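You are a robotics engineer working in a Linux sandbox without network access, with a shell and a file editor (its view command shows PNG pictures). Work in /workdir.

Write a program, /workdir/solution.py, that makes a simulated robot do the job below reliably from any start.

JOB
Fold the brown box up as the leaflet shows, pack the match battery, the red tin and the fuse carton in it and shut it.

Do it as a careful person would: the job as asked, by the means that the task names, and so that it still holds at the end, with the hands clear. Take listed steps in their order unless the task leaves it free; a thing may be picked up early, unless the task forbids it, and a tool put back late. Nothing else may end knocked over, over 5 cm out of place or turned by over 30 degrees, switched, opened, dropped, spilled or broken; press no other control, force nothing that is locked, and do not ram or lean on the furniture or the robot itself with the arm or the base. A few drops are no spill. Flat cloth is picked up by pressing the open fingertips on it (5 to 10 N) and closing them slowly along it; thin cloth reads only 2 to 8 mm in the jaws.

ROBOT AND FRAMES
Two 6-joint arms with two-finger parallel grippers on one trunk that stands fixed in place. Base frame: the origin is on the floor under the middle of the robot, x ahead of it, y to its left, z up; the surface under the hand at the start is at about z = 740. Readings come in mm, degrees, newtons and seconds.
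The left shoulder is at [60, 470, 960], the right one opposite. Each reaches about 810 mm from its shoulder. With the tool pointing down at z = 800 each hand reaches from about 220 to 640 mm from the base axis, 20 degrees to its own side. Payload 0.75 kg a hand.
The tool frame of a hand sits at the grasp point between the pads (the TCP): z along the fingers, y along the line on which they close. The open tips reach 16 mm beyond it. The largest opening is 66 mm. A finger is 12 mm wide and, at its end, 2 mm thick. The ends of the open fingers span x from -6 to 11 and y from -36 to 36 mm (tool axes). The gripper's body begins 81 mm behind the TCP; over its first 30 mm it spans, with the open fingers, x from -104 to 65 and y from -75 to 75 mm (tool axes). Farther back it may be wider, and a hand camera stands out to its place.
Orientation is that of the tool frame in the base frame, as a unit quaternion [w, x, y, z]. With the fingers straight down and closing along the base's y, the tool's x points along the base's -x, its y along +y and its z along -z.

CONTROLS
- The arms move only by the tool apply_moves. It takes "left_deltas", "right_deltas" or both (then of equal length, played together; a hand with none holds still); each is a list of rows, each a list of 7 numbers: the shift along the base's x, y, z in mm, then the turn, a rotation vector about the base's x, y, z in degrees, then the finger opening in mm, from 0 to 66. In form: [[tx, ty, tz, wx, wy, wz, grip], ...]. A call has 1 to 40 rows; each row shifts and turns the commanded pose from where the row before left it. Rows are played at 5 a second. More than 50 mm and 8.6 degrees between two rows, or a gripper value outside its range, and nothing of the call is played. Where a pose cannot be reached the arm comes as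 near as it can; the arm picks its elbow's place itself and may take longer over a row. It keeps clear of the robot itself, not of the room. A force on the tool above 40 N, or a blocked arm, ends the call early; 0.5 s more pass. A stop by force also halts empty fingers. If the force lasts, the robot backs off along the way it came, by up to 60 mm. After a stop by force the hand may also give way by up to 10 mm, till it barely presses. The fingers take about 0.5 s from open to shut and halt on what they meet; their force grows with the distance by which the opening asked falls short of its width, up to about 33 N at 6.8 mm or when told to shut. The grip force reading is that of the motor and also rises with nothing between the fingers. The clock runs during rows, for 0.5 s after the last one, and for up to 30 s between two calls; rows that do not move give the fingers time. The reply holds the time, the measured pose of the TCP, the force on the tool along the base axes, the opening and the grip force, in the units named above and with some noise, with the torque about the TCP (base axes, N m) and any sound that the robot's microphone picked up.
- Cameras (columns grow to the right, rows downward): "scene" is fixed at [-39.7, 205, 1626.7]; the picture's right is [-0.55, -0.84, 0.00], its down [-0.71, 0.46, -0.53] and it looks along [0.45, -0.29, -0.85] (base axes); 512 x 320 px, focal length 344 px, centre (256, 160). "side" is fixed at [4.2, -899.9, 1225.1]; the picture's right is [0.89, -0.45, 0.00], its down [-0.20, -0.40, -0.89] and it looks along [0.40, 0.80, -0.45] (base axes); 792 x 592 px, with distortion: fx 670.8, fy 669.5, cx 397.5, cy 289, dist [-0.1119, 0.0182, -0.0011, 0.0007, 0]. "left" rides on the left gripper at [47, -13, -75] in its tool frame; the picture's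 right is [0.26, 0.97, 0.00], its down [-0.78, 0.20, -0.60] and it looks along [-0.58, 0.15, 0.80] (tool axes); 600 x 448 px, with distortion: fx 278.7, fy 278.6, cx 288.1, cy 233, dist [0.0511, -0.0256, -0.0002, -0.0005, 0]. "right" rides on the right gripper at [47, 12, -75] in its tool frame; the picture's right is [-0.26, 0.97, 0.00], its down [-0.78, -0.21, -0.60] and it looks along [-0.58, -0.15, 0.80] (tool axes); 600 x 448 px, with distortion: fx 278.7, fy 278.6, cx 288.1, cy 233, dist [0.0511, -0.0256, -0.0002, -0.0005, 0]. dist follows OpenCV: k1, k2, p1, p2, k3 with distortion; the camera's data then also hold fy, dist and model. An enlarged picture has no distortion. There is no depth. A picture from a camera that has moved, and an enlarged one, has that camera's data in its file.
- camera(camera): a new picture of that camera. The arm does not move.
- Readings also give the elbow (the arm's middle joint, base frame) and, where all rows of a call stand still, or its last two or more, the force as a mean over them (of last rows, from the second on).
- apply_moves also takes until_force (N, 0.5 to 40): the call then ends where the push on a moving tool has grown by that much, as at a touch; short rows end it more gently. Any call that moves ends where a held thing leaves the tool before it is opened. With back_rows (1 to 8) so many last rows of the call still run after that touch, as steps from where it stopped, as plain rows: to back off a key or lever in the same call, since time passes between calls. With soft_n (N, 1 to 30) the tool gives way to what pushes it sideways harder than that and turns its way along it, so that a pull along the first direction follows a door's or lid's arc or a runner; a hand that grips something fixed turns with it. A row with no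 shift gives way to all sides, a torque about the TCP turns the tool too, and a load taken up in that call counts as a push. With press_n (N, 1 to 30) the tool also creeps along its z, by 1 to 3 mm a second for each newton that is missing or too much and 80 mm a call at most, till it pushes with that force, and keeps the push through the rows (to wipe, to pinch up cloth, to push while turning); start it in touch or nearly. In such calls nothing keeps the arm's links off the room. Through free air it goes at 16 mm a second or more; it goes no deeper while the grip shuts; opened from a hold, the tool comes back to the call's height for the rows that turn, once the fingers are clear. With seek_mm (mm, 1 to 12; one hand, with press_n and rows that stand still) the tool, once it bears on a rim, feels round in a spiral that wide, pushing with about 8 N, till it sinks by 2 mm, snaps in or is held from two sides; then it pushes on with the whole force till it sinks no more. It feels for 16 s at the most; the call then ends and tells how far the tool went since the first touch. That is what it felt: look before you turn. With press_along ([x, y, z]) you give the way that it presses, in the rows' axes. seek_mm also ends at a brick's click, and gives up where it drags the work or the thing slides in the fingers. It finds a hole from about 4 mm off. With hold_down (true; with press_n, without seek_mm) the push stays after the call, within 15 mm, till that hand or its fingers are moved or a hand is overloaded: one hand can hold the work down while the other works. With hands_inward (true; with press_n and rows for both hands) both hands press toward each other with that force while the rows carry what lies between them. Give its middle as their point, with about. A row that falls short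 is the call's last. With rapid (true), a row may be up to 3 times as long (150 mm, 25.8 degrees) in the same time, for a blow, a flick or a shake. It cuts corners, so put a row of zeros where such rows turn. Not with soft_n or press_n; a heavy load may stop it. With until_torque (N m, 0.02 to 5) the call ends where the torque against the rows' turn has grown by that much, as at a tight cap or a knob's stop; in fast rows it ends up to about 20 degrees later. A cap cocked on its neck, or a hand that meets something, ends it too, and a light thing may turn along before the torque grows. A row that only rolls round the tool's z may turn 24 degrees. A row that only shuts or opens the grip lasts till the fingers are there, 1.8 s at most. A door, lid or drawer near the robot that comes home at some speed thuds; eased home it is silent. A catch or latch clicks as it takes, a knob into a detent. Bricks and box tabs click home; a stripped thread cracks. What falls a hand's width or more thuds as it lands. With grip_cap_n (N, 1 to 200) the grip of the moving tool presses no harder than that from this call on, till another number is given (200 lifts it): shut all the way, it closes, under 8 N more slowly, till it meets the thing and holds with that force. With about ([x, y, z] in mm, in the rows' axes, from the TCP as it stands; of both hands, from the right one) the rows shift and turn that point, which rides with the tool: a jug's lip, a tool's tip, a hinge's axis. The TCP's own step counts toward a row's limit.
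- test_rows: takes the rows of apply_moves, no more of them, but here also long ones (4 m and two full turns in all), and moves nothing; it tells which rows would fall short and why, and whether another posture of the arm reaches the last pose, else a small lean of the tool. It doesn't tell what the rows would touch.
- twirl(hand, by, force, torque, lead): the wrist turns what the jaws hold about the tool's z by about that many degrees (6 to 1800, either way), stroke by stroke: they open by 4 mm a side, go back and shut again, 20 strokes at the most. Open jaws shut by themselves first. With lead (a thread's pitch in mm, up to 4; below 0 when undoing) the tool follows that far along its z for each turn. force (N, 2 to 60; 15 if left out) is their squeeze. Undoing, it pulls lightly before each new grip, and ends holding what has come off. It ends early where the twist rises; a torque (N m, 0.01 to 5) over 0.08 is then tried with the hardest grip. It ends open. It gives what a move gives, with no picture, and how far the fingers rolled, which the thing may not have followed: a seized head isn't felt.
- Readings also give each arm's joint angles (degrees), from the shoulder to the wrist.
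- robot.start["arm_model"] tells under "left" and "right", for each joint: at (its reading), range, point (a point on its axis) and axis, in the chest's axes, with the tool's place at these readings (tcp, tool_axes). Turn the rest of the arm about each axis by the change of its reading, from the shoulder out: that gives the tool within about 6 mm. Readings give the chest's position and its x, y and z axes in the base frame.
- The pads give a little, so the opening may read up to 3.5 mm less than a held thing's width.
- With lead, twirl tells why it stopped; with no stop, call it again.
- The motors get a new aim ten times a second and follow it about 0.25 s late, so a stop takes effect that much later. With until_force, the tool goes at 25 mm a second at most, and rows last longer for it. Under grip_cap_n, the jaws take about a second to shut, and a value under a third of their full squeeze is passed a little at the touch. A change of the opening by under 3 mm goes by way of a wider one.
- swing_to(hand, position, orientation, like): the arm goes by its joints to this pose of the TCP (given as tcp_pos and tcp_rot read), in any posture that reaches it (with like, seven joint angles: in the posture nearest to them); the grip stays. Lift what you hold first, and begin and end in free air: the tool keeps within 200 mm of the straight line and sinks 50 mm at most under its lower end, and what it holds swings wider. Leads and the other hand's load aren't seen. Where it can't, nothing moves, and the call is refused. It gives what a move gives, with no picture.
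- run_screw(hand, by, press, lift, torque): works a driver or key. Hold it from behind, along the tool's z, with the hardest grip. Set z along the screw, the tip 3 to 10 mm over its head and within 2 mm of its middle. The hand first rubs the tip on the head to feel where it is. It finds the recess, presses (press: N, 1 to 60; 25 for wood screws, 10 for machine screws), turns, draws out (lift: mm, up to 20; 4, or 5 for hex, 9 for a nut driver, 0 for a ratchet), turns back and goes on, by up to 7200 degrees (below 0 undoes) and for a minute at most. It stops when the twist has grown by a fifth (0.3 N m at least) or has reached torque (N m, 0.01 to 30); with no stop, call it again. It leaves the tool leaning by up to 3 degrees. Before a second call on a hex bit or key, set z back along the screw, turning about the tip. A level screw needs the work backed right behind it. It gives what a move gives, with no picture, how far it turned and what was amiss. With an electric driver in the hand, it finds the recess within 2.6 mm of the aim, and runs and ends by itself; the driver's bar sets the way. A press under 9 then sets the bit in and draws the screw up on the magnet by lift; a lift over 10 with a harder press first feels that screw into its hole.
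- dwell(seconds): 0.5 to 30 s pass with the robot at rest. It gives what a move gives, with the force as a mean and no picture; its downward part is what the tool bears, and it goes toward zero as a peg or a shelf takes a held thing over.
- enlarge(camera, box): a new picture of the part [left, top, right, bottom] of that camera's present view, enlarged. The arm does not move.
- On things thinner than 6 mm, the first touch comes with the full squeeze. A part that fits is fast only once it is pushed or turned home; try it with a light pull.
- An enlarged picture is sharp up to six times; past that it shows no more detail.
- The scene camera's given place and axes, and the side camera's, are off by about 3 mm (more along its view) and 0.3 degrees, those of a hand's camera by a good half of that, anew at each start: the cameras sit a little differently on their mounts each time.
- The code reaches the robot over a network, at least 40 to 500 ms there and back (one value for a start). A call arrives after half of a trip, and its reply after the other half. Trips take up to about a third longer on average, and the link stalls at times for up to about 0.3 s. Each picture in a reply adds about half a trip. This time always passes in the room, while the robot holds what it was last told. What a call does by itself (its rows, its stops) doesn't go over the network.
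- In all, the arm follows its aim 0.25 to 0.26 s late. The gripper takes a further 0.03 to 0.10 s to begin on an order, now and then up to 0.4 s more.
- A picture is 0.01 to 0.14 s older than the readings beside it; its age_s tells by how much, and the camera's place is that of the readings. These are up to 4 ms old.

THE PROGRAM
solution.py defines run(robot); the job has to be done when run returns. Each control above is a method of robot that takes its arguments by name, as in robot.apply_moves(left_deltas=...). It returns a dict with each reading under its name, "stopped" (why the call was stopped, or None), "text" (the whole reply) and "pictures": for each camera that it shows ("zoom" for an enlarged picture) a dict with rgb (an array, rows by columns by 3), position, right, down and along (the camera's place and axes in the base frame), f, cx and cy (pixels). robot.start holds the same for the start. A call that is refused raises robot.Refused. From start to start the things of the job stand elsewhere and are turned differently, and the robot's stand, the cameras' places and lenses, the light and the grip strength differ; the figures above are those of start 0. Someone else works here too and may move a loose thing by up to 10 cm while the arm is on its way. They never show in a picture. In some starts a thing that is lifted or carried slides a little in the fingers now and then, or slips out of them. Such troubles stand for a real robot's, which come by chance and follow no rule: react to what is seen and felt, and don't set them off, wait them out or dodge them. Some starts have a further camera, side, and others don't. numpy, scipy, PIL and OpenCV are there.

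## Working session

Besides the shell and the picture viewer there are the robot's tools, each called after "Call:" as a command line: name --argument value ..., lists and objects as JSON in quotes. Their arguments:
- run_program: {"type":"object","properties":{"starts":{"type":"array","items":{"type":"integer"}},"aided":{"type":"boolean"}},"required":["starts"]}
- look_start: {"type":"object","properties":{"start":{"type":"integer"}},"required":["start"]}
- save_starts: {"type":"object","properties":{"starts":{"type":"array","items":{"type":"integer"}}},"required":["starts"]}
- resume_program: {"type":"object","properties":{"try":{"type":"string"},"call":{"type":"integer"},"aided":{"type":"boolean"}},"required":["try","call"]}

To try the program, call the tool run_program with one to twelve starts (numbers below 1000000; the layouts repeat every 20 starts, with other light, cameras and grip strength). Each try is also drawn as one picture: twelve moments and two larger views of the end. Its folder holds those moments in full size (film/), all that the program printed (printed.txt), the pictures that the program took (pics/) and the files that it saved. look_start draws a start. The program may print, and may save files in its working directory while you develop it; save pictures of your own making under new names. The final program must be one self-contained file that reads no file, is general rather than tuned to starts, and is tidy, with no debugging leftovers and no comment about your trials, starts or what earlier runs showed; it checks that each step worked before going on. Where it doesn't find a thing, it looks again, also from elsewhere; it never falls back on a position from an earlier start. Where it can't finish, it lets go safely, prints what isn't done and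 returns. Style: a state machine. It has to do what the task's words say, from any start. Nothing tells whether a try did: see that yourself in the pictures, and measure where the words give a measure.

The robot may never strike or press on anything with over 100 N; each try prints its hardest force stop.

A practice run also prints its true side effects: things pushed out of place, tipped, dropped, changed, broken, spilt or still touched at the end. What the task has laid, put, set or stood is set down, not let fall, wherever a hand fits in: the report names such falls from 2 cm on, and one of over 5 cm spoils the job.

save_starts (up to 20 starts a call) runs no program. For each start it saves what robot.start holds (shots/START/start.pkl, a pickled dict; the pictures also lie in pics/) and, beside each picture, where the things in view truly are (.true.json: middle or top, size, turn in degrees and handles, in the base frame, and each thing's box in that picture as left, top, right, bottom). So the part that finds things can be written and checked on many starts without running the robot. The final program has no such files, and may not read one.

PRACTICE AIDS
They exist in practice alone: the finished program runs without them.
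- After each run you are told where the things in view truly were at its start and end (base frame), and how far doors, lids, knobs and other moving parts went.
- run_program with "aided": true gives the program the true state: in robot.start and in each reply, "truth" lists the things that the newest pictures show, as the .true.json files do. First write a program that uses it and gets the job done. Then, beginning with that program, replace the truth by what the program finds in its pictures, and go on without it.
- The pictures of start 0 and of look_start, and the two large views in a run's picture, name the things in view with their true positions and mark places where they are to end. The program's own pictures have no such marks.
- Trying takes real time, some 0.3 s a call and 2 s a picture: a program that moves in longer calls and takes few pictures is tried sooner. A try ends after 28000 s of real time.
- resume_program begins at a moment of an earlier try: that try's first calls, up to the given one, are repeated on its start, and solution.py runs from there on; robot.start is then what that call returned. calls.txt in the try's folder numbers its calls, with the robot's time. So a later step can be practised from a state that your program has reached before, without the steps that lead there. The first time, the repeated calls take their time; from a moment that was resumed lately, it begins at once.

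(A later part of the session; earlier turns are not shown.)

Call:
run_program --starts '[61,62,63,64,65,66,68,69,70,71,72,73]' --aided true

```text
start 61: the program ran to its end; ended at 1147 s after 728 calls; force stops 0; side effects: none; picture: runs/096_start61/film.png
truly, at the start (base frame, mm): brown box middle [462.0, -164.0, 741.0], turned 178.0 degrees; match battery middle [319.0, 148.0, 749.0], turned -50.0 degrees; brown box inside top [462.0, -165.0, 743.0], turned 178.0 degrees; red tin middle [488.0, 269.0, 751.0], turned -146.0 degrees; fuse carton middle [520.0, 76.0, 750.0], turned -30.0 degrees; brown box right side middle [335.0, -159.0, 741.0], turned to 0.0 degrees (shut 90.0, open 0.0); brown box right back ear middle [331.0, -271.0, 741.0], turned to 0.0 degrees (shut 90.0, open 0.0); brown box back wall middle [458.0, -276.0, 741.0], turned to -0.0 degrees (shut 90.0, open 0.0); brown box right front ear middle [338.0, -47.0, 741.0], turned to -0.0 degrees (shut 90.0, open 0.0); brown box front wall middle [465.0, -51.0, 741.0], turned to -0.0 degrees (shut 90.0, open 0.0); brown box right lid wing middle [337.0, -382.0, 741.0], turned to 0.0 degrees (shut 90.0, open 0.0); brown box wall top middle [466.0, -23.0, 741.0], turned to -0.0 degrees (shut 90.0, open 0.0); brown box lid middle [454.0, -383.0, 741.0], turned to 0.0 degrees (shut 90.0, open 0.0); brown box left side middle [589.0, -168.0, 741.0], turned to 0.0 degrees (shut 90.0, open 0.0); brown box inner wall middle [467.0, 6.0, 741.0], turned to -0.0 degrees (shut 90.0, open 0.0); brown box left back ear middle [585.0, -280.0, 741.0], turned to 0.0 degrees (shut 90.0, open 0.0)
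truly, at the end (base frame, mm): brown box middle [350.0, 62.0, 741.0], turned -172.0 degrees; match battery middle [359.0, 25.0, 752.0], turned -82.0 degrees; brown box inside top [350.0, 60.0, 743.0], turned -172.0 degrees; red tin middle [304.0, 78.0, 754.0], turned -146.0 degrees; fuse carton middle [390.0, 91.0, 753.0], turned 7.0 degrees; brown box wall top middle [338.0, 145.0, 792.0], turned to 91.9 degrees (shut 90.0, open 0.0); brown box front wall middle [338.0, 148.0, 767.0], turned to 89.4 degrees (shut 90.0, open 0.0); brown box right front ear middle [266.0, 135.0, 767.0], turned to 89.6 degrees (shut 90.0, open 0.0); brown box inner wall middle [339.0, 141.0, 767.0], turned to 87.3 degrees (shut 90.0, open 0.0); brown box lid flap middle [339.0, 136.0, 770.0], turned to 86.8 degrees (shut 90.0, open 0.0); brown box left front ear middle [410.0, 155.0, 767.0], turned to 89.6 degrees (shut 90.0, open 0.0); brown box lid middle [351.0, 55.0, 792.0], turned to 92.9 degrees (shut 90.0, open 0.0); brown box right lid wing middle [254.0, 45.0, 772.0], turned to 90.8 degrees (shut 90.0, open 0.0); brown box right side middle [249.0, 48.0, 767.0], turned to 89.4 degrees (shut 90.0, open 0.0); brown box left lid wing middle [446.0, 71.0, 772.0], turned to 91.7 degrees (shut 90.0, open 0.0); brown box left side middle [450.0, 76.0, 767.0], turned to 89.5 degrees (shut 90.0, open 0.0)
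truly, parts that move: brown box right side turns from 90 (shut) to 0 (open) degrees: 0 at the start, 0 to 153.6 on the way, 89.4 at the end; brown box right back ear turns from 90 (shut) to 0 (open) degrees: 0 at the start, -44.5 to 161 on the way, 89.4 at the end; brown box back wall turns from 90 (shut) to 0 (open) degrees: -0 at the start, -1.9 to 90.5 on the way, 87.5 at the end; brown box right front ear turns from 90 (shut) to 0 (open) degrees: -0 at the start, -44.2 to 160.4 on the way, 89.6 at the end; brown box front wall turns from 90 (shut) to 0 (open) degrees: -0 at the start, -4.2 to 90.5 on the way, 89.4 at the end; brown box right lid wing turns from 90 (shut) to 0 (open) degrees: 0 at the start, 0 to 172 on the way, 90.8 at the end; brown box wall top turns from 90 (shut) to 0 (open) degrees: -0 at the start, -0.8 to 95.1 on the way, 91.9 at the end; brown box lid turns from 90 (shut) to 0 (open) degrees: 0 at the start, -0.6 to 92.9 on the way, 92.9 at the end
At 0 s: find the blank
At 54 s: make room for folding
At 106 s: make room for folding
At 127 s: make room for folding
At 127 s: raise the far side wall
At 203 s: raise the far side wall
At 264 s: raise the far side wall
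At 264 s: raise the near side wall
At 360 s: raise the near side wall
At 418 s: turn the four ears in
At 537 s: crease the inner wall
At 597 s: roll the front wall over and lock it
At 704 s: raise the far wing
At 779 s: raise the near wing
At 856 s: raise the near wing
At 906 s: raise the flap
At 970 s: pack the battery, the tin and the carton
At 1008 s: pack the battery, the tin and the carton
At 1025 s: pack the battery, the tin and the carton
At 1042 s: pack the battery, the tin and the carton
At 1058 s: shut the lid
The box is folded, packed and shut.

start 62: the program ran to its end; ended at 1205 s after 693 calls; force stops 3, the hardest at 44 N; side effects: none; picture: runs/096_start62/film.png
truly, at the start (base frame, mm): brown box middle [322.0, -166.0, 741.0], turned 169.0 degrees; match battery middle [558.0, 130.0, 749.0], turned -164.0 degrees; brown box inside top [322.0, -168.0, 743.0], turned 169.0 degrees; red tin middle [435.0, 80.0, 751.0], turned 169.0 degrees; fuse carton middle [427.0, 231.0, 750.0], turned -15.0 degrees; brown box back wall middle [301.0, -277.0, 741.0], turned to -0.0 degrees (shut 90.0, open 0.0); brown box right side middle [197.0, -143.0, 741.0], turned to 0.0 degrees (shut 90.0, open 0.0); brown box inner wall middle [354.0, 0.0, 741.0], turned to -0.0 degrees (shut 90.0, open 0.0); brown box front wall middle [343.0, -56.0, 741.0], turned to -0.0 degrees (shut 90.0, open 0.0); brown box left side middle [447.0, -190.0, 741.0], turned to 0.0 degrees (shut 90.0, open 0.0); brown box right back ear middle [177.0, -252.0, 741.0], turned to 0.0 degrees (shut 90.0, open 0.0); brown box wall top middle [349.0, -28.0, 741.0], turned to -0.0 degrees (shut 90.0, open 0.0); brown box right front ear middle [218.0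, -32.0, 741.0], turned to -0.0 degrees (shut 90.0, open 0.0); brown box left back ear middle [426.0, -300.0, 741.0], turned to 0.0 degrees (shut 90.0, open 0.0); brown box left front ear middle [468.0, -80.0, 741.0], turned to -0.0 degrees (shut 90.0, open 0.0); brown box lid middle [281.0, -382.0, 741.0], turned to 0.0 degrees (shut 90.0, open 0.0)
truly, at the end (base frame, mm): brown box middle [391.0, 64.0, 741.0], turned -171.0 degrees; brown box wall top middle [377.0, 146.0, 793.0], turned to 83.4 degrees (shut 90.0, open 0.0); brown box front wall middle [377.0, 150.0, 767.0], turned to 89.5 degrees (shut 90.0, open 0.0); brown box inner wall middle [378.0, 143.0, 768.0], turned to 95.7 degrees (shut 90.0, open 0.0); brown box lid flap middle [379.0, 138.0, 772.0], turned to 87.4 degrees (shut 90.0, open 0.0); brown box lid middle [392.0, 57.0, 793.0], turned to 92.3 degrees (shut 90.0, open 0.0); brown box right lid wing middle [297.0, 45.0, 773.0], turned to 94.9 degrees (shut 90.0, open 0.0); brown box right side middle [290.0, 48.0, 767.0], turned to 89.2 degrees (shut 90.0, open 0.0); brown box left lid wing middle [486.0, 76.0, 773.0], turned to 92.9 degrees (shut 90.0, open 0.0); brown box left side middle [491.0, 80.0, 767.0], turned to 89.7 degrees (shut 90.0, open 0.0); brown box back wall middle [405.0, -23.0, 767.0], turned to 87.5 degrees (shut 90.0, open 0.0)
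truly, parts that move: brown box back wall turns from 90 (shut) to 0 (open) degrees: -0 at the start, -1.6 to 88 on the way, 87.5 at the end; brown box right side turns from 90 (shut) to 0 (open) degrees: 0 at the start, 0 to 149.7 on the way, 89.2 at the end; brown box inner wall turns from 90 (shut) to 0 (open) degrees: -0 at the start, -0.1 to 127.9 on the way, 95.7 at the end; brown box front wall turns from 90 (shut) to 0 (open) degrees: -0 at the start, -6.2 to 90.5 on the way, 89.5 at the end; brown box left side turns from 90 (shut) to 0 (open) degrees: 0 at the start, 0 to 146.4 on the way, 89.7 at the end; brown box right back ear turns from 90 (shut) to 0 (open) degrees: 0 at the start, -34.2 to 161.2 on the way, 89.4 at the end; brown box wall top turns from 90 (shut) to 0 (open) degrees: -0 at the start, -0.9 to 86.3 on the way, 83.4 at the end; brown box right front ear turns from 90 (shut) to 0 (open) degrees: -0 at the start, -34 to 159.1 on the way, 89.6 at the end
At 0 s: find the blank
At 59 s: make room for folding
At 117 s: make room for folding
At 138 s: make room for folding
At 164 s: make room for folding
At 164 s: raise the far side wall
At 244 s: raise the near side wall
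At 351 s: turn the four ears in
At 486 s: crease the inner wall
At 562 s: roll the front wall over and lock it
At 705 s: raise the far wing
At 784 s: raise the near wing
At 893 s: raise the flap
At 968 s: pack the battery, the tin and the carton
At 1030 s: pack the battery, the tin and the carton
At 1056 s: pack the battery, the tin and the carton
At 1078 s: pack the battery, the tin and the carton
At 1096 s: shut the lid
The box is folded, packed and shut.

start 63: the program ran to its end; ended at 1451 s after 751 calls; force stops 1, the hardest at 40 N; side effects: none; picture: runs/096_start63/film.png
truly, at the start (base frame, mm): brown box middle [385.0, -55.0, 741.0], turned 163.0 degrees; match battery middle [336.0, 195.0, 749.0], turned 171.0 degrees; brown box inside top [385.0, -56.0, 743.0], turned 163.0 degrees; red tin middle [445.0, 331.0, 751.0], turned -166.0 degrees; fuse carton middle [617.0, 95.0, 750.0], turned -134.0 degrees; brown box right side middle [264.0, -17.0, 741.0], turned to 0.0 degrees (shut 90.0, open 0.0); brown box right back ear middle [231.0, -124.0, 741.0], turned to 0.0 degrees (shut 90.0, open 0.0); brown box back wall middle [352.0, -162.0, 741.0], turned to -0.0 degrees (shut 90.0, open 0.0); brown box right front ear middle [297.0, 90.0, 741.0], turned to -0.0 degrees (shut 90.0, open 0.0); brown box front wall middle [418.0, 52.0, 741.0], turned to -0.0 degrees (shut 90.0, open 0.0); brown box wall top middle [427.0, 80.0, 741.0], turned to -0.0 degrees (shut 90.0, open 0.0); brown box right lid wing middle [208.0, -233.0, 741.0], turned to 0.0 degrees (shut 90.0, open 0.0); brown box inner wall middle [435.0, 107.0, 741.0], turned to -0.0 degrees (shut 90.0, open 0.0); brown box lid middle [320.0, -264.0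, 741.0], turned to 0.0 degrees (shut 90.0, open 0.0); brown box left side middle [507.0, -92.0, 741.0], turned to 0.0 degrees (shut 90.0, open 0.0); brown box left back ear middle [473.0, -199.0, 741.0], turned to 0.0 degrees (shut 90.0, open 0.0)
truly, at the end (base frame, mm): brown box middle [349.0, 62.0, 741.0], turned -173.0 degrees; match battery middle [356.0, 24.0, 752.0], turned 97.0 degrees; brown box inside top [349.0, 61.0, 743.0], turned -173.0 degrees; red tin middle [307.0, 78.0, 754.0], turned -168.0 degrees; fuse carton middle [385.0, 88.0, 753.0], turned -173.0 degrees; brown box wall top middle [339.0, 145.0, 792.0], turned to 92.5 degrees (shut 90.0, open 0.0); brown box front wall middle [338.0, 148.0, 767.0], turned to 89.5 degrees (shut 90.0, open 0.0); brown box right front ear middle [267.0, 136.0, 767.0], turned to 89.6 degrees (shut 90.0, open 0.0); brown box inner wall middle [339.0, 141.0, 767.0], turned to 86.7 degrees (shut 90.0, open 0.0); brown box lid flap middle [340.0, 137.0, 770.0], turned to 86.9 degrees (shut 90.0, open 0.0); brown box left front ear middle [410.0, 154.0, 767.0], turned to 89.6 degrees (shut 90.0, open 0.0); brown box lid middle [350.0, 55.0, 792.0], turned to 92.7 degrees (shut 90.0, open 0.0); brown box right lid wing middle [254.0, 46.0, 772.0], turned to 92.1 degrees (shut 90.0, open 0.0); brown box right side middle [248.0, 50.0, 767.0], turned to 89.5 degrees (shut 90.0, open 0.0); brown box left lid wing middle [444.0, 70.0, 772.0], turned to 95.7 degrees (shut 90.0, open 0.0); brown box left side middle [450.0, 75.0, 767.0], turned to 89.6 degrees (shut 90.0, open 0.0)
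truly, parts that move: brown box right side turns from 90 (shut) to 0 (open) degrees: 0 at the start, 0 to 145.9 on the way, 89.5 at the end; brown box right back ear turns from 90 (shut) to 0 (open) degrees: 0 at the start, -25.1 to 160.5 on the way, 89.4 at the end; brown box back wall turns from 90 (shut) to 0 (open) degrees: -0 at the start, -1.7 to 90.5 on the way, 87.5 at the end; brown box right front ear turns from 90 (shut) to 0 (open) degrees: -0 at the start, -25.2 to 160.3 on the way, 89.6 at the end; brown box front wall turns from 90 (shut) to 0 (open) degrees: -0 at the start, -3.5 to 90.5 on the way, 89.5 at the end; brown box wall top turns from 90 (shut) to 0 (open) degrees: -0 at the start, -0.6 to 95.2 on the way, 92.5 at the end; brown box right lid wing turns from 90 (shut) to 0 (open) degrees: 0 at the start, 0 to 172 on the way, 92.1 at the end; brown box inner wall turns from 90 (shut) to 0 (open) degrees: -0 at the start, -0.1 to 129.3 on the way, 86.7 at the end
At 0 s: find the blank
At 68 s: make room for folding
At 140 s: make room for folding
At 164 s: make room for folding
At 186 s: make room for folding
At 211 s: make room for folding
At 211 s: raise the far side wall
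At 326 s: raise the far side wall
At 404 s: raise the far side wall
At 404 s: raise the near side wall
At 524 s: raise the near side wall
At 580 s: raise the near side wall
At 580 s: turn the four ears in
At 722 s: crease the inner wall
At 796 s: roll the front wall over and lock it
At 939 s: raise the far wing
At 1035 s: raise the near wing
At 1147 s: raise the flap
At 1221 s: pack the battery, the tin and the carton
At 1268 s: pack the battery, the tin and the carton
At 1294 s: pack the battery, the tin and the carton
At 1320 s: pack the battery, the tin and the carton
At 1340 s: shut the lid
The box is folded, packed and shut.

start 64: the program ran to its end; ended at 1037 s after 660 calls; force stops 2, the hardest at 40 N; side effects: none; picture: runs/096_start64/film.png
truly, at the start (base frame, mm): brown box middle [363.0, -121.0, 741.0], turned 158.0 degrees; match battery middle [261.0, 126.0, 749.0], turned -57.0 degrees; brown box inside top [363.0, -122.0, 743.0], turned 158.0 degrees; red tin middle [470.0, 124.0, 751.0], turned 22.0 degrees; fuse carton middle [563.0, 92.0, 750.0], turned 99.0 degrees; brown box right side middle [246.0, -72.0, 741.0], turned to 0.0 degrees (shut 90.0, open 0.0); brown box inner wall middle [428.0, 36.0, 741.0], turned to -0.0 degrees (shut 90.0, open 0.0); brown box right front ear middle [288.0, 32.0, 741.0], turned to -0.0 degrees (shut 90.0, open 0.0); brown box wall top middle [417.0, 10.0, 741.0], turned to -0.0 degrees (shut 90.0, open 0.0); brown box right back ear middle [203.0, -176.0, 741.0], turned to 0.0 degrees (shut 90.0, open 0.0); brown box front wall middle [406.0, -17.0, 741.0], turned to -0.0 degrees (shut 90.0, open 0.0); brown box back wall middle [321.0, -225.0, 741.0], turned to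 -0.0 degrees (shut 90.0, open 0.0); brown box left side middle [481.0, -169.0, 741.0], turned to 0.0 degrees (shut 90.0, open 0.0); brown box right lid wing middle [171.0, -282.0, 741.0], turned to 0.0 degrees (shut 90.0, open 0.0); brown box lid middle [280.0, -324.0, 741.0], turned to 0.0 degrees (shut 90.0, open 0.0); brown box left front ear middle [523.0, -65.0, 741.0], turned to -0.0 degrees (shut 90.0, open 0.0)
truly, at the end (base frame, mm): brown box middle [363.0, 38.0, 741.0], turned -171.0 degrees; match battery middle [370.0, -2.0, 752.0], turned -80.0 degrees; brown box inside top [363.0, 36.0, 743.0], turned -171.0 degrees; red tin middle [320.0, 52.0, 754.0], turned 18.0 degrees; fuse carton middle [396.0, 66.0, 753.0], turned -171.0 degrees; brown box wall top middle [350.0, 120.0, 793.0], turned to 86.9 degrees (shut 90.0, open 0.0); brown box front wall middle [350.0, 124.0, 767.0], turned to 89.4 degrees (shut 90.0, open 0.0); brown box inner wall middle [351.0, 117.0, 768.0], turned to 92.3 degrees (shut 90.0, open 0.0); brown box lid flap middle [352.0, 112.0, 773.0], turned to 87.6 degrees (shut 90.0, open 0.0); brown box right front ear middle [279.0, 109.0, 767.0], turned to 89.6 degrees (shut 90.0, open 0.0); brown box left front ear middle [422.0, 131.0, 767.0], turned to 89.6 degrees (shut 90.0, open 0.0); brown box lid middle [364.0, 31.0, 793.0], turned to 92.0 degrees (shut 90.0, open 0.0); brown box right lid wing middle [269.0, 20.0, 773.0], turned to 92.0 degrees (shut 90.0, open 0.0); brown box right side middle [263.0, 22.0, 767.0], turned to 89.5 degrees (shut 90.0, open 0.0); brown box left lid wing middle [459.0, 49.0, 773.0], turned to 91.7 degrees (shut 90.0, open 0.0); brown box left side middle [464.0, 54.0, 767.0], turned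 to 89.5 degrees (shut 90.0, open 0.0)
truly, parts that move: brown box right side turns from 90 (shut) to 0 (open) degrees: 0 at the start, 0 to 149.7 on the way, 89.5 at the end; brown box inner wall turns from 90 (shut) to 0 (open) degrees: -0 at the start, -0.1 to 122 on the way, 92.3 at the end; brown box right front ear turns from 90 (shut) to 0 (open) degrees: -0 at the start, -30.2 to 159.3 on the way, 89.6 at the end; brown box wall top turns from 90 (shut) to 0 (open) degrees: -0 at the start, -0.8 to 90.7 on the way, 86.9 at the end; brown box right back ear turns from 90 (shut) to 0 (open) degrees: 0 at the start, -30.4 to 162.4 on the way, 89.4 at the end; brown box front wall turns from 90 (shut) to 0 (open) degrees: -0 at the start, -6.2 to 90.6 on the way, 89.4 at the end; brown box back wall turns from 90 (shut) to 0 (open) degrees: -0 at the start, -1.5 to 90.5 on the way, 87.5 at the end; brown box left side turns from 90 (shut) to 0 (open) degrees: 0 at the start, 0 to 150.2 on the way, 89.5 at the end
At 0 s: find the blank
At 54 s: make room for folding
At 105 s: make room for folding
At 126 s: make room for folding
At 141 s: make room for folding
At 161 s: make room for folding
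At 161 s: raise the far side wall
At 236 s: raise the near side wall
At 338 s: turn the four ears in
At 452 s: crease the inner wall
At 521 s: roll the front wall over and lock it
At 632 s: raise the far wing
At 704 s: raise the near wing
At 809 s: raise the flap
At 874 s: pack the battery, the tin and the carton
At 900 s: pack the battery, the tin and the carton
At 919 s: pack the battery, the tin and the carton
At 937 s: pack the battery, the tin and the carton
At 952 s: shut the lid
The box is folded, packed and shut.

start 65: the program ran to its end; ended at 1056 s after 703 calls; force stops 8, the hardest at 44 N; side effects: none; picture: runs/096_start65/film.png
truly, at the start (base frame, mm): brown box middle [286.0, -191.0, 741.0], turned -164.0 degrees; match battery middle [261.0, 189.0, 749.0], turned 19.0 degrees; brown box inside top [287.0, -193.0, 743.0], turned -164.0 degrees; red tin middle [385.0, 86.0, 751.0], turned -81.0 degrees; fuse carton middle [470.0, 131.0, 750.0], turned 71.0 degrees; brown box left side middle [409.0, -156.0, 741.0], turned to 0.0 degrees (shut 90.0, open 0.0); brown box left front ear middle [377.0, -48.0, 741.0], turned to -0.0 degrees (shut 90.0, open 0.0); brown box left back ear middle [440.0, -263.0, 741.0], turned to 0.0 degrees (shut 90.0, open 0.0); brown box front wall middle [255.0, -83.0, 741.0], turned to -0.0 degrees (shut 90.0, open 0.0); brown box back wall middle [318.0, -299.0, 741.0], turned to -0.0 degrees (shut 90.0, open 0.0); brown box wall top middle [247.0, -56.0, 741.0], turned to -0.0 degrees (shut 90.0, open 0.0); brown box inner wall middle [239.0, -28.0, 741.0], turned to -0.0 degrees (shut 90.0, open 0.0); brown box left lid wing middle [461.0, -372.0, 741.0], turned to 0.0 degrees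 (shut 90.0, open 0.0); brown box right side middle [164.0, -227.0, 741.0], turned to 0.0 degrees (shut 90.0, open 0.0); brown box lid middle [348.0, -402.0, 741.0], turned to 0.0 degrees (shut 90.0, open 0.0); leaflet middle [687.0, -252.0, 873.0], turned -84.0 degrees
truly, at the end (base frame, mm): brown box middle [357.0, 152.0, 741.0], turned -173.0 degrees; match battery middle [364.0, 107.0, 752.0], turned 97.0 degrees; brown box inside top [357.0, 150.0, 743.0], turned -173.0 degrees; red tin middle [311.0, 161.0, 754.0], turned -83.0 degrees; fuse carton middle [389.0, 172.0, 753.0], turned 6.0 degrees; brown box wall top middle [347.0, 235.0, 793.0], turned to 87.7 degrees (shut 90.0, open 0.0); brown box front wall middle [347.0, 238.0, 767.0], turned to 89.4 degrees (shut 90.0, open 0.0); brown box inner wall middle [348.0, 231.0, 768.0], turned to 91.5 degrees (shut 90.0, open 0.0); brown box right side middle [256.0, 140.0, 767.0], turned to 89.3 degrees (shut 90.0, open 0.0); brown box left side middle [458.0, 164.0, 767.0], turned to 89.7 degrees (shut 90.0, open 0.0); brown box right lid wing middle [274.0, 26.0, 865.0], turned to 89.8 degrees (shut 90.0, open 0.0); brown box lid flap middle [372.0, 25.0, 949.0], turned to 71.4 degrees (shut 90.0, open 0.0); brown box right back ear middle [294.0, 59.0, 767.0], turned to 86.1 degrees (shut 90.0, open 0.0); brown box lid middle [373.0, 18.0, 859.0], turned to 35.7 degrees (shut 90.0, open 0.0); brown box left back ear middle [440.0, 76.0, 767.0], turned to 86.5 degrees (shut 90.0, open 0.0); brown box back wall middle [369.0, 48.0, 760.0], turned to 45.7 degrees (shut 90.0, open 0.0)
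truly, parts that move: brown box left side turns from 90 (shut) to 0 (open) degrees: 0 at the start, 0 to 146.4 on the way, 89.7 at the end; brown box left front ear turns from 90 (shut) to 0 (open) degrees: -0 at the start, -21.9 to 158.2 on the way, 89.6 at the end; brown box left back ear turns from 90 (shut) to 0 (open) degrees: 0 at the start, -22.1 to 158.8 on the way, 86.5 at the end; brown box front wall turns from 90 (shut) to 0 (open) degrees: -0 at the start, -3.7 to 90.6 on the way, 89.4 at the end; brown box back wall turns from 90 (shut) to 0 (open) degrees: -0 at the start, -1.6 to 90.5 on the way, 45.7 at the end; brown box wall top turns from 90 (shut) to 0 (open) degrees: -0 at the start, -0.8 to 91 on the way, 87.7 at the end; brown box inner wall turns from 90 (shut) to 0 (open) degrees: -0 at the start, -0.1 to 121.5 on the way, 91.5 at the end; brown box left lid wing turns from 90 (shut) to 0 (open) degrees: 0 at the start, 0 to 172 on the way, 89.9 at the end
At 0 s: find the blank
At 46 s: make room for folding
At 91 s: make room for folding
At 108 s: make room for folding
At 127 s: make room for folding
At 127 s: raise the far side wall
At 212 s: raise the near side wall
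At 308 s: raise the near side wall
At 350 s: turn the four ears in
At 464 s: crease the inner wall
At 532 s: roll the front wall over and lock it
At 643 s: raise the far wing
At 717 s: raise the near wing
At 804 s: raise the flap
At 858 s: raise the flap
At 884 s: pack the battery, the tin and the carton
At 908 s: pack the battery, the tin and the carton
At 927 s: pack the battery, the tin and the carton
At 944 s: pack the battery, the tin and the carton
At 959 s: shut the lid
The box is folded, packed and shut.

start 66: the program ran to its end; ended at 1118 s after 686 calls; force stops 2, the hardest at 40 N; side effects: none; picture: runs/096_start66/film.png
truly, at the start (base frame, mm): brown box middle [337.0, -123.0, 741.0], turned 159.0 degrees; match battery middle [333.0, 186.0, 749.0], turned 7.0 degrees; brown box inside top [337.0, -125.0, 743.0], turned 159.0 degrees; red tin middle [429.0, 151.0, 751.0], turned -1.0 degrees; fuse carton middle [506.0, 171.0, 750.0], turned -179.0 degrees; brown box back wall middle [297.0, -228.0, 741.0], turned to -0.0 degrees (shut 90.0, open 0.0); brown box right side middle [218.0, -78.0, 741.0], turned to 0.0 degrees (shut 90.0, open 0.0); brown box front wall middle [377.0, -18.0, 741.0], turned to -0.0 degrees (shut 90.0, open 0.0); brown box left side middle [456.0, -168.0, 741.0], turned to 0.0 degrees (shut 90.0, open 0.0); brown box inner wall middle [397.0, 35.0, 741.0], turned to -0.0 degrees (shut 90.0, open 0.0); brown box wall top middle [387.0, 9.0, 741.0], turned to -0.0 degrees (shut 90.0, open 0.0); brown box left back ear middle [416.0, -273.0, 741.0], turned to 0.0 degrees (shut 90.0, open 0.0); brown box right front ear middle [258.0, 27.0, 741.0], turned to -0.0 degrees (shut 90.0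, open 0.0); brown box left front ear middle [496.0, -63.0, 741.0], turned to -0.0 degrees (shut 90.0, open 0.0); brown box lid middle [259.0, -328.0, 741.0], turned to -0.0 degrees (shut 90.0, open 0.0); brown box left lid wing middle [368.0, -373.0, 741.0], turned to 0.0 degrees (shut 90.0, open 0.0)
truly, at the end (base frame, mm): brown box middle [359.0, 60.0, 741.0], turned -174.0 degrees; match battery middle [364.0, 25.0, 752.0], turned 95.0 degrees; brown box inside top [359.0, 58.0, 743.0], turned -174.0 degrees; red tin middle [317.0, 79.0, 754.0], turned -3.0 degrees; fuse carton middle [396.0, 84.0, 753.0], turned -175.0 degrees; brown box wall top middle [350.0, 143.0, 792.0], turned to 91.1 degrees (shut 90.0, open 0.0); brown box front wall middle [350.0, 146.0, 767.0], turned to 89.4 degrees (shut 90.0, open 0.0); brown box lid flap middle [351.0, 135.0, 777.0], turned to 88.7 degrees (shut 90.0, open 0.0); brown box right front ear middle [278.0, 136.0, 767.0], turned to 89.6 degrees (shut 90.0, open 0.0); brown box inner wall middle [351.0, 139.0, 767.0], turned to 88.1 degrees (shut 90.0, open 0.0); brown box left front ear middle [422.0, 150.0, 767.0], turned to 89.6 degrees (shut 90.0, open 0.0); brown box lid middle [360.0, 53.0, 795.0], turned to 90.6 degrees (shut 90.0, open 0.0); brown box right lid wing middle [263.0, 47.0, 776.0], turned to 92.1 degrees (shut 90.0, open 0.0); brown box right side middle [258.0, 50.0, 767.0], turned to 89.3 degrees (shut 90.0, open 0.0); brown box left lid wing middle [454.0, 66.0, 776.0], turned to 94.9 degrees (shut 90.0, open 0.0); brown box left side middle [460.0, 70.0, 767.0], turned to 90.4 degrees (shut 90.0, open 0.0)
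truly, parts that move: brown box back wall turns from 90 (shut) to 0 (open) degrees: -0 at the start, -1.6 to 90.5 on the way, 87.4 at the end; brown box right side turns from 90 (shut) to 0 (open) degrees: 0 at the start, 0 to 153.4 on the way, 89.3 at the end; brown box front wall turns from 90 (shut) to 0 (open) degrees: -0 at the start, -4.9 to 90.5 on the way, 89.4 at the end; brown box left side turns from 90 (shut) to 0 (open) degrees: 0 at the start, 0 to 151.9 on the way, 90.4 at the end; brown box inner wall turns from 90 (shut) to 0 (open) degrees: -0 at the start, -0.1 to 130.5 on the way, 88.1 at the end; brown box wall top turns from 90 (shut) to 0 (open) degrees: -0 at the start, -0.7 to 95.1 on the way, 91.1 at the end; brown box left back ear turns from 90 (shut) to 0 (open) degrees: 0 at the start, -38.2 to 159.5 on the way, 89.5 at the end; brown box right front ear turns from 90 (shut) to 0 (open) degrees: -0 at the start, -43.4 to 161.5 on the way, 89.6 at the end
At 0 s: find the blank
At 56 s: make room for folding
At 110 s: make room for folding
At 126 s: make room for folding
At 144 s: make room for folding
At 144 s: raise the far side wall
At 222 s: raise the near side wall
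At 329 s: raise the near side wall
At 373 s: turn the four ears in
At 494 s: crease the inner wall
At 566 s: roll the front wall over and lock it
At 681 s: raise the far wing
At 759 s: raise the near wing
At 854 s: raise the flap
At 916 s: pack the battery, the tin and the carton
At 949 s: pack the battery, the tin and the carton
At 973 s: pack the battery, the tin and the carton
At 991 s: pack the battery, the tin and the carton
At 1011 s: pack the battery, the tin and the carton
At 1027 s: shut the lid
The box is folded, packed and shut.

start 68: the program ran to its end; ended at 1245 s after 683 calls; force stops 2, the hardest at 41 N; side effects: none; picture: runs/096_start68/film.png
truly, at the start (base frame, mm): brown box middle [348.0, -199.0, 741.0], turned 160.0 degrees; match battery middle [484.0, 245.0, 749.0], turned 120.0 degrees; brown box inside top [348.0, -201.0, 743.0], turned 160.0 degrees; red tin middle [374.0, 103.0, 751.0], turned 156.0 degrees; fuse carton middle [557.0, 69.0, 750.0], turned -101.0 degrees; brown box right side middle [228.0, -157.0, 741.0], turned to 0.0 degrees (shut 90.0, open 0.0); brown box front wall middle [386.0, -93.0, 741.0], turned to -0.0 degrees (shut 90.0, open 0.0); brown box right front ear middle [266.0, -51.0, 741.0], turned to -0.0 degrees (shut 90.0, open 0.0); brown box wall top middle [395.0, -66.0, 741.0], turned to -0.0 degrees (shut 90.0, open 0.0); brown box inner wall middle [405.0, -40.0, 741.0], turned to -0.0 degrees (shut 90.0, open 0.0); brown box back wall middle [311.0, -305.0, 741.0], turned to -0.0 degrees (shut 90.0, open 0.0); brown box right back ear middle [191.0, -262.0, 741.0], turned to 0.0 degrees (shut 90.0, open 0.0); brown box left side middle [468.0, -242.0, 741.0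], turned to 0.0 degrees (shut 90.0, open 0.0); brown box left front ear middle [506.0, -136.0, 741.0], turned to -0.0 degrees (shut 90.0, open 0.0); brown box left back ear middle [431.0, -347.0, 741.0], turned to 0.0 degrees (shut 90.0, open 0.0); brown box lid middle [275.0, -406.0, 741.0], turned to 0.0 degrees (shut 90.0, open 0.0)
truly, at the end (base frame, mm): brown box middle [351.0, 67.0, 741.0], turned -172.0 degrees; match battery middle [356.0, 27.0, 752.0], turned 98.0 degrees; brown box inside top [352.0, 65.0, 743.0], turned -172.0 degrees; red tin middle [307.0, 86.0, 754.0], turned 158.0 degrees; fuse carton middle [386.0, 96.0, 753.0], turned -172.0 degrees; brown box wall top middle [339.0, 149.0, 792.0], turned to 92.0 degrees (shut 90.0, open 0.0); brown box front wall middle [339.0, 153.0, 767.0], turned to 89.4 degrees (shut 90.0, open 0.0); brown box lid flap middle [340.0, 141.0, 774.0], turned to 87.8 degrees (shut 90.0, open 0.0); brown box inner wall middle [340.0, 145.0, 767.0], turned to 87.2 degrees (shut 90.0, open 0.0); brown box right front ear middle [268.0, 139.0, 767.0], turned to 89.6 degrees (shut 90.0, open 0.0); brown box left front ear middle [411.0, 160.0, 767.0], turned to 89.6 degrees (shut 90.0, open 0.0); brown box lid middle [352.0, 60.0, 794.0], turned to 91.7 degrees (shut 90.0, open 0.0); brown box right lid wing middle [258.0, 49.0, 774.0], turned to 94.9 degrees (shut 90.0, open 0.0); brown box right side middle [251.0, 52.0, 767.0], turned to 89.5 degrees (shut 90.0, open 0.0); brown box left lid wing middle [447.0, 77.0, 774.0], turned to 92.2 degrees (shut 90.0, open 0.0); brown box left side middle [452.0, 82.0, 767.0], turned to 89.6 degrees (shut 90.0, open 0.0)
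truly, parts that move: brown box right side turns from 90 (shut) to 0 (open) degrees: 0 at the start, 0 to 150.5 on the way, 89.5 at the end; brown box front wall turns from 90 (shut) to 0 (open) degrees: -0 at the start, -4.7 to 90.6 on the way, 89.4 at the end; brown box right front ear turns from 90 (shut) to 0 (open) degrees: -0 at the start, -34.2 to 160.3 on the way, 89.6 at the end; brown box wall top turns from 90 (shut) to 0 (open) degrees: -0 at the start, -0.7 to 94.6 on the way, 92 at the end; brown box inner wall turns from 90 (shut) to 0 (open) degrees: -0 at the start, -0 to 132.1 on the way, 87.2 at the end; brown box back wall turns from 90 (shut) to 0 (open) degrees: -0 at the start, -1.5 to 90.5 on the way, 87.5 at the end; brown box right back ear turns from 90 (shut) to 0 (open) degrees: 0 at the start, -34.5 to 161.1 on the way, 89.4 at the end; brown box left side turns from 90 (shut) to 0 (open) degrees: 0 at the start, 0 to 150 on the way, 89.6 at the end
At 0 s: find the blank
At 64 s: make room for folding
At 121 s: make room for folding
At 141 s: make room for folding
At 158 s: make room for folding
At 182 s: make room for folding
At 182 s: raise the far side wall
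At 273 s: raise the near side wall
At 374 s: turn the four ears in
At 507 s: crease the inner wall
At 589 s: roll the front wall over and lock it
At 722 s: raise the far wing
At 804 s: raise the near wing
At 911 s: raise the near wing
At 962 s: raise the flap
At 1038 s: pack the battery, the tin and the carton
At 1084 s: pack the battery, the tin and the carton
At 1105 s: pack the battery, the tin and the carton
At 1126 s: pack the battery, the tin and the carton
At 1145 s: shut the lid
The box is folded, packed and shut.

start 69: the program ran to its end; ended at 1041 s after 678 calls; force stops 3, the hardest at 41 N; side effects: none; picture: runs/096_start69/film.png
truly, at the start (base frame, mm): brown box middle [422.0, -148.0, 741.0], turned 149.0 degrees; match battery middle [602.0, 150.0, 749.0], turned 8.0 degrees; brown box inside top [421.0, -149.0, 743.0], turned 149.0 degrees; red tin middle [600.0, 40.0, 751.0], turned 56.0 degrees; fuse carton middle [468.0, 115.0, 750.0], turned -58.0 degrees; brown box right front ear middle [371.0, 14.0, 741.0], turned to -0.0 degrees (shut 90.0, open 0.0); brown box right back ear middle [256.0, -179.0, 741.0], turned to 0.0 degrees (shut 90.0, open 0.0); brown box inner wall middle [509.0, -3.0, 741.0], turned to -0.0 degrees (shut 90.0, open 0.0); brown box back wall middle [364.0, -244.0, 741.0], turned to -0.0 degrees (shut 90.0, open 0.0); brown box wall top middle [495.0, -27.0, 741.0], turned to -0.0 degrees (shut 90.0, open 0.0); brown box right side middle [313.0, -83.0, 741.0], turned to 0.0 degrees (shut 90.0, open 0.0); brown box front wall middle [480.0, -52.0, 741.0], turned to -0.0 degrees (shut 90.0, open 0.0); brown box right lid wing middle [208.0, -279.0, 741.0], turned to 0.0 degrees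 (shut 90.0, open 0.0); brown box lid middle [309.0, -336.0, 741.0], turned to 0.0 degrees (shut 90.0, open 0.0); brown box left back ear middle [474.0, -309.0, 741.0], turned to 0.0 degrees (shut 90.0, open 0.0); brown box left side middle [531.0, -213.0, 741.0], turned to 0.0 degrees (shut 90.0, open 0.0)
truly, at the end (base frame, mm): brown box middle [355.0, 65.0, 741.0], turned -171.0 degrees; brown box inside top [355.0, 64.0, 743.0], turned -171.0 degrees; fuse carton middle [390.0, 93.0, 753.0], turned 8.0 degrees; brown box wall top middle [343.0, 148.0, 793.0], turned to 87.4 degrees (shut 90.0, open 0.0); brown box front wall middle [342.0, 151.0, 767.0], turned to 89.4 degrees (shut 90.0, open 0.0); brown box inner wall middle [343.0, 144.0, 768.0], turned to 91.8 degrees (shut 90.0, open 0.0); brown box lid flap middle [344.0, 140.0, 771.0], turned to 87.3 degrees (shut 90.0, open 0.0); brown box right front ear middle [271.0, 137.0, 767.0], turned to 89.6 degrees (shut 90.0, open 0.0); brown box left front ear middle [414.0, 158.0, 767.0], turned to 89.6 degrees (shut 90.0, open 0.0); brown box lid middle [356.0, 58.0, 793.0], turned to 92.4 degrees (shut 90.0, open 0.0); brown box right lid wing middle [261.0, 47.0, 773.0], turned to 93.4 degrees (shut 90.0, open 0.0); brown box right side middle [254.0, 50.0, 767.0], turned to 89.5 degrees (shut 90.0, open 0.0); brown box left lid wing middle [450.0, 76.0, 773.0], turned to 94.2 degrees (shut 90.0, open 0.0); brown box left side middle [456.0, 80.0, 767.0], turned to 89.5 degrees (shut 90.0, open 0.0); brown box right back ear middle [295.0, -28.0, 767.0], turned to 89.4 degrees (shut 90.0, open 0.0); brown box back wall middle [368.0, -22.0, 767.0], turned to 87.5 degrees (shut 90.0, open 0.0)
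truly, parts that move: brown box right front ear turns from 90 (shut) to 0 (open) degrees: -0 at the start, -43.1 to 161 on the way, 89.6 at the end; brown box right back ear turns from 90 (shut) to 0 (open) degrees: 0 at the start, -43.4 to 161.7 on the way, 89.4 at the end; brown box inner wall turns from 90 (shut) to 0 (open) degrees: -0 at the start, -0.1 to 126.7 on the way, 91.8 at the end; brown box back wall turns from 90 (shut) to 0 (open) degrees: -0 at the start, -1.5 to 90.5 on the way, 87.5 at the end; brown box wall top turns from 90 (shut) to 0 (open) degrees: -0 at the start, -0.7 to 88.2 on the way, 87.4 at the end; brown box right side turns from 90 (shut) to 0 (open) degrees: 0 at the start, 0 to 153.4 on the way, 89.5 at the end; brown box front wall turns from 90 (shut) to 0 (open) degrees: -0 at the start, -2.6 to 90.5 on the way, 89.4 at the end; brown box right lid wing turns from 90 (shut) to 0 (open) degrees: 0 at the start, 0 to 172 on the way, 93.4 at the end
At 0 s: find the blank
At 51 s: make room for folding
At 99 s: make room for folding
At 113 s: make room for folding
At 131 s: make room for folding
At 147 s: make room for folding
At 164 s: make room for folding
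At 164 s: raise the far side wall
At 195 s: raise the far side wall
At 266 s: raise the near side wall
At 356 s: turn the four ears in
At 472 s: crease the inner wall
At 539 s: roll the front wall over and lock it
At 647 s: raise the far wing
At 724 s: raise the near wing
At 815 s: raise the flap
At 871 s: pack the battery, the tin and the carton
At 908 s: pack the battery, the tin and the carton
At 924 s: pack the battery, the tin and the carton
At 941 s: pack the battery, the tin and the carton
At 956 s: shut the lid
The box is folded, packed and shut.

start 70: the program ran to its end; ended at 989 s after 655 calls; force stops 2, the hardest at 40 N; side effects: none; picture: runs/096_start70/film.png
truly, at the start (base frame, mm): brown box middle [350.0, -61.0, 741.0], turned -161.0 degrees; match battery middle [272.0, 212.0, 749.0], turned -79.0 degrees; brown box inside top [351.0, -62.0, 743.0], turned -161.0 degrees; red tin middle [384.0, 270.0, 751.0], turned 26.0 degrees; fuse carton middle [525.0, 226.0, 750.0], turned -41.0 degrees; brown box front wall middle [314.0, 46.0, 741.0], turned to -0.0 degrees (shut 90.0, open 0.0); brown box right side middle [230.0, -101.0, 741.0], turned to 0.0 degrees (shut 90.0, open 0.0); brown box right front ear middle [194.0, 5.0, 741.0], turned to -0.0 degrees (shut 90.0, open 0.0); brown box wall top middle [305.0, 73.0, 741.0], turned to -0.0 degrees (shut 90.0, open 0.0); brown box inner wall middle [296.0, 100.0, 741.0], turned to -0.0 degrees (shut 90.0, open 0.0); brown box back wall middle [386.0, -167.0, 741.0], turned to -0.0 degrees (shut 90.0, open 0.0); brown box right back ear middle [266.0, -207.0, 741.0], turned to 0.0 degrees (shut 90.0, open 0.0); brown box left side middle [471.0, -20.0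, 741.0], turned to 0.0 degrees (shut 90.0, open 0.0); brown box left front ear middle [435.0, 86.0, 741.0], turned to -0.0 degrees (shut 90.0, open 0.0); brown box left back ear middle [506.0, -126.0, 741.0], turned to 0.0 degrees (shut 90.0, open 0.0); brown box lid middle [421.0, -269.0, 741.0], turned to 0.0 degrees (shut 90.0, open 0.0)
truly, at the end (base frame, mm): brown box middle [358.0, 45.0, 741.0], turned -173.0 degrees; match battery middle [367.0, 8.0, 752.0], turned -82.0 degrees; brown box inside top [358.0, 43.0, 743.0], turned -173.0 degrees; red tin middle [314.0, 62.0, 754.0], turned 25.0 degrees; fuse carton middle [390.0, 70.0, 753.0], turned 8.0 degrees; brown box wall top middle [348.0, 128.0, 793.0], turned to 88.9 degrees (shut 90.0, open 0.0); brown box front wall middle [347.0, 131.0, 767.0], turned to 89.4 degrees (shut 90.0, open 0.0); brown box right front ear middle [276.0, 119.0, 767.0], turned to 89.6 degrees (shut 90.0, open 0.0); brown box inner wall middle [348.0, 124.0, 768.0], turned to 90.2 degrees (shut 90.0, open 0.0); brown box lid flap middle [349.0, 120.0, 771.0], turned to 89.1 degrees (shut 90.0, open 0.0); brown box left front ear middle [420.0, 136.0, 767.0], turned to 89.6 degrees (shut 90.0, open 0.0); brown box lid middle [359.0, 39.0, 792.0], turned to 91.0 degrees (shut 90.0, open 0.0); brown box right lid wing middle [262.0, 31.0, 772.0], turned to 89.6 degrees (shut 90.0, open 0.0); brown box right side middle [257.0, 32.0, 767.0], turned to 89.2 degrees (shut 90.0, open 0.0); brown box left lid wing middle [454.0, 54.0, 772.0], turned to 91.0 degrees (shut 90.0, open 0.0); brown box left side middle [459.0, 57.0, 767.0], turned to 89.2 degrees (shut 90.0, open 0.0)
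truly, parts that move: brown box front wall turns from 90 (shut) to 0 (open) degrees: -0 at the start, -5.7 to 90.6 on the way, 89.4 at the end; brown box right side turns from 90 (shut) to 0 (open) degrees: 0 at the start, 0 to 151.4 on the way, 89.2 at the end; brown box right front ear turns from 90 (shut) to 0 (open) degrees: -0 at the start, -37.3 to 159.1 on the way, 89.6 at the end; brown box wall top turns from 90 (shut) to 0 (open) degrees: -0 at the start, -0.7 to 90.9 on the way, 88.9 at the end; brown box inner wall turns from 90 (shut) to 0 (open) degrees: -0 at the start, -0.1 to 122.4 on the way, 90.2 at the end; brown box back wall turns from 90 (shut) to 0 (open) degrees: -0 at the start, -1.5 to 90.5 on the way, 89.3 at the end; brown box right back ear turns from 90 (shut) to 0 (open) degrees: 0 at the start, -37.6 to 160.4 on the way, 89.6 at the end; brown box left side turns from 90 (shut) to 0 (open) degrees: 0 at the start, 0 to 148.8 on the way, 89.2 at the end
At 0 s: find the blank
At 48 s: make room for folding
At 95 s: make room for folding
At 111 s: make room for folding
At 111 s: raise the far side wall
At 190 s: raise the near side wall
At 271 s: raise the near side wall
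At 311 s: turn the four ears in
At 424 s: crease the inner wall
At 480 s: roll the front wall over and lock it
At 589 s: raise the far wing
At 617 s: raise the far wing
At 683 s: raise the near wing
At 775 s: raise the flap
At 830 s: pack the battery, the tin and the carton
At 854 s: pack the battery, the tin and the carton
At 871 s: pack the battery, the tin and the carton
At 891 s: pack the battery, the tin and the carton
At 906 s: shut the lid
The box is folded, packed and shut.

start 71: the program ran to its end; ended at 1029 s after 658 calls; force stops 2, the hardest at 40 N; side effects: none; picture: runs/096_start71/film.png
truly, at the start (base frame, mm): brown box middle [363.0, -181.0, 741.0], turned -177.0 degrees; match battery middle [284.0, 152.0, 749.0], turned 46.0 degrees; brown box inside top [363.0, -182.0, 743.0], turned -177.0 degrees; red tin middle [423.0, 96.0, 751.0], turned 8.0 degrees; fuse carton middle [409.0, 206.0, 750.0], turned 145.0 degrees; brown box front wall middle [358.0, -68.0, 741.0], turned to -0.0 degrees (shut 90.0, open 0.0); brown box wall top middle [357.0, -40.0, 741.0], turned to -0.0 degrees (shut 90.0, open 0.0); brown box inner wall middle [355.0, -11.0, 741.0], turned to -0.0 degrees (shut 90.0, open 0.0); brown box right front ear middle [231.0, -74.0, 741.0], turned to -0.0 degrees (shut 90.0, open 0.0); brown box right side middle [236.0, -187.0, 741.0], turned to 0.0 degrees (shut 90.0, open 0.0); brown box left front ear middle [485.0, -62.0, 741.0], turned to -0.0 degrees (shut 90.0, open 0.0); brown box left side middle [490.0, -175.0, 741.0], turned to 0.0 degrees (shut 90.0, open 0.0); brown box back wall middle [369.0, -293.0, 741.0], turned to -0.0 degrees (shut 90.0, open 0.0); brown box right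 back ear middle [242.0, -298.0, 741.0], turned to 0.0 degrees (shut 90.0, open 0.0); brown box left back ear middle [496.0, -286.0, 741.0], turned to 0.0 degrees (shut 90.0, open 0.0); leaflet middle [676.0, -101.0, 873.0], turned -98.0 degrees
truly, at the end (base frame, mm): brown box middle [358.0, 58.0, 741.0], turned -174.0 degrees; match battery middle [360.0, 21.0, 752.0], turned 96.0 degrees; brown box inside top [359.0, 56.0, 743.0], turned -174.0 degrees; red tin middle [314.0, 76.0, 754.0], turned 2.0 degrees; fuse carton middle [394.0, 82.0, 753.0], turned -173.0 degrees; brown box wall top middle [350.0, 141.0, 792.0], turned to 91.5 degrees (shut 90.0, open 0.0); brown box front wall middle [349.0, 144.0, 767.0], turned to 89.4 degrees (shut 90.0, open 0.0); brown box right front ear middle [277.0, 133.0, 767.0], turned to 89.6 degrees (shut 90.0, open 0.0); brown box inner wall middle [350.0, 137.0, 767.0], turned to 87.7 degrees (shut 90.0, open 0.0); brown box lid flap middle [350.0, 132.0, 772.0], turned to 87.5 degrees (shut 90.0, open 0.0); brown box left front ear middle [421.0, 148.0, 767.0], turned to 89.6 degrees (shut 90.0, open 0.0); brown box lid middle [359.0, 50.0, 793.0], turned to 92.1 degrees (shut 90.0, open 0.0); brown box right lid wing middle [264.0, 44.0, 773.0], turned to 93.6 degrees (shut 90.0, open 0.0); brown box right side middle [257.0, 47.0, 767.0], turned to 89.4 degrees (shut 90.0, open 0.0); brown box left lid wing middle [455.0, 64.0, 773.0], turned to 90.8 degrees (shut 90.0, open 0.0); brown box left side middle [459.0, 68.0, 767.0], turned to 89.7 degrees (shut 90.0, open 0.0)
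truly, parts that move: brown box front wall turns from 90 (shut) to 0 (open) degrees: -0 at the start, -4.8 to 90.5 on the way, 89.4 at the end; brown box wall top turns from 90 (shut) to 0 (open) degrees: -0 at the start, -0.8 to 94.9 on the way, 91.5 at the end; brown box inner wall turns from 90 (shut) to 0 (open) degrees: -0 at the start, -0.1 to 121.8 on the way, 87.7 at the end; brown box right front ear turns from 90 (shut) to 0 (open) degrees: -0 at the start, -27.3 to 160.6 on the way, 89.6 at the end; brown box right side turns from 90 (shut) to 0 (open) degrees: 0 at the start, 0 to 146.3 on the way, 89.4 at the end; brown box left front ear turns from 90 (shut) to 0 (open) degrees: -0 at the start, -21.4 to 157.8 on the way, 89.6 at the end; brown box left side turns from 90 (shut) to 0 (open) degrees: 0 at the start, 0 to 146.3 on the way, 89.7 at the end; brown box back wall turns from 90 (shut) to 0 (open) degrees: -0 at the start, -1.5 to 90.5 on the way, 87.5 at the end
At 0 s: find the blank
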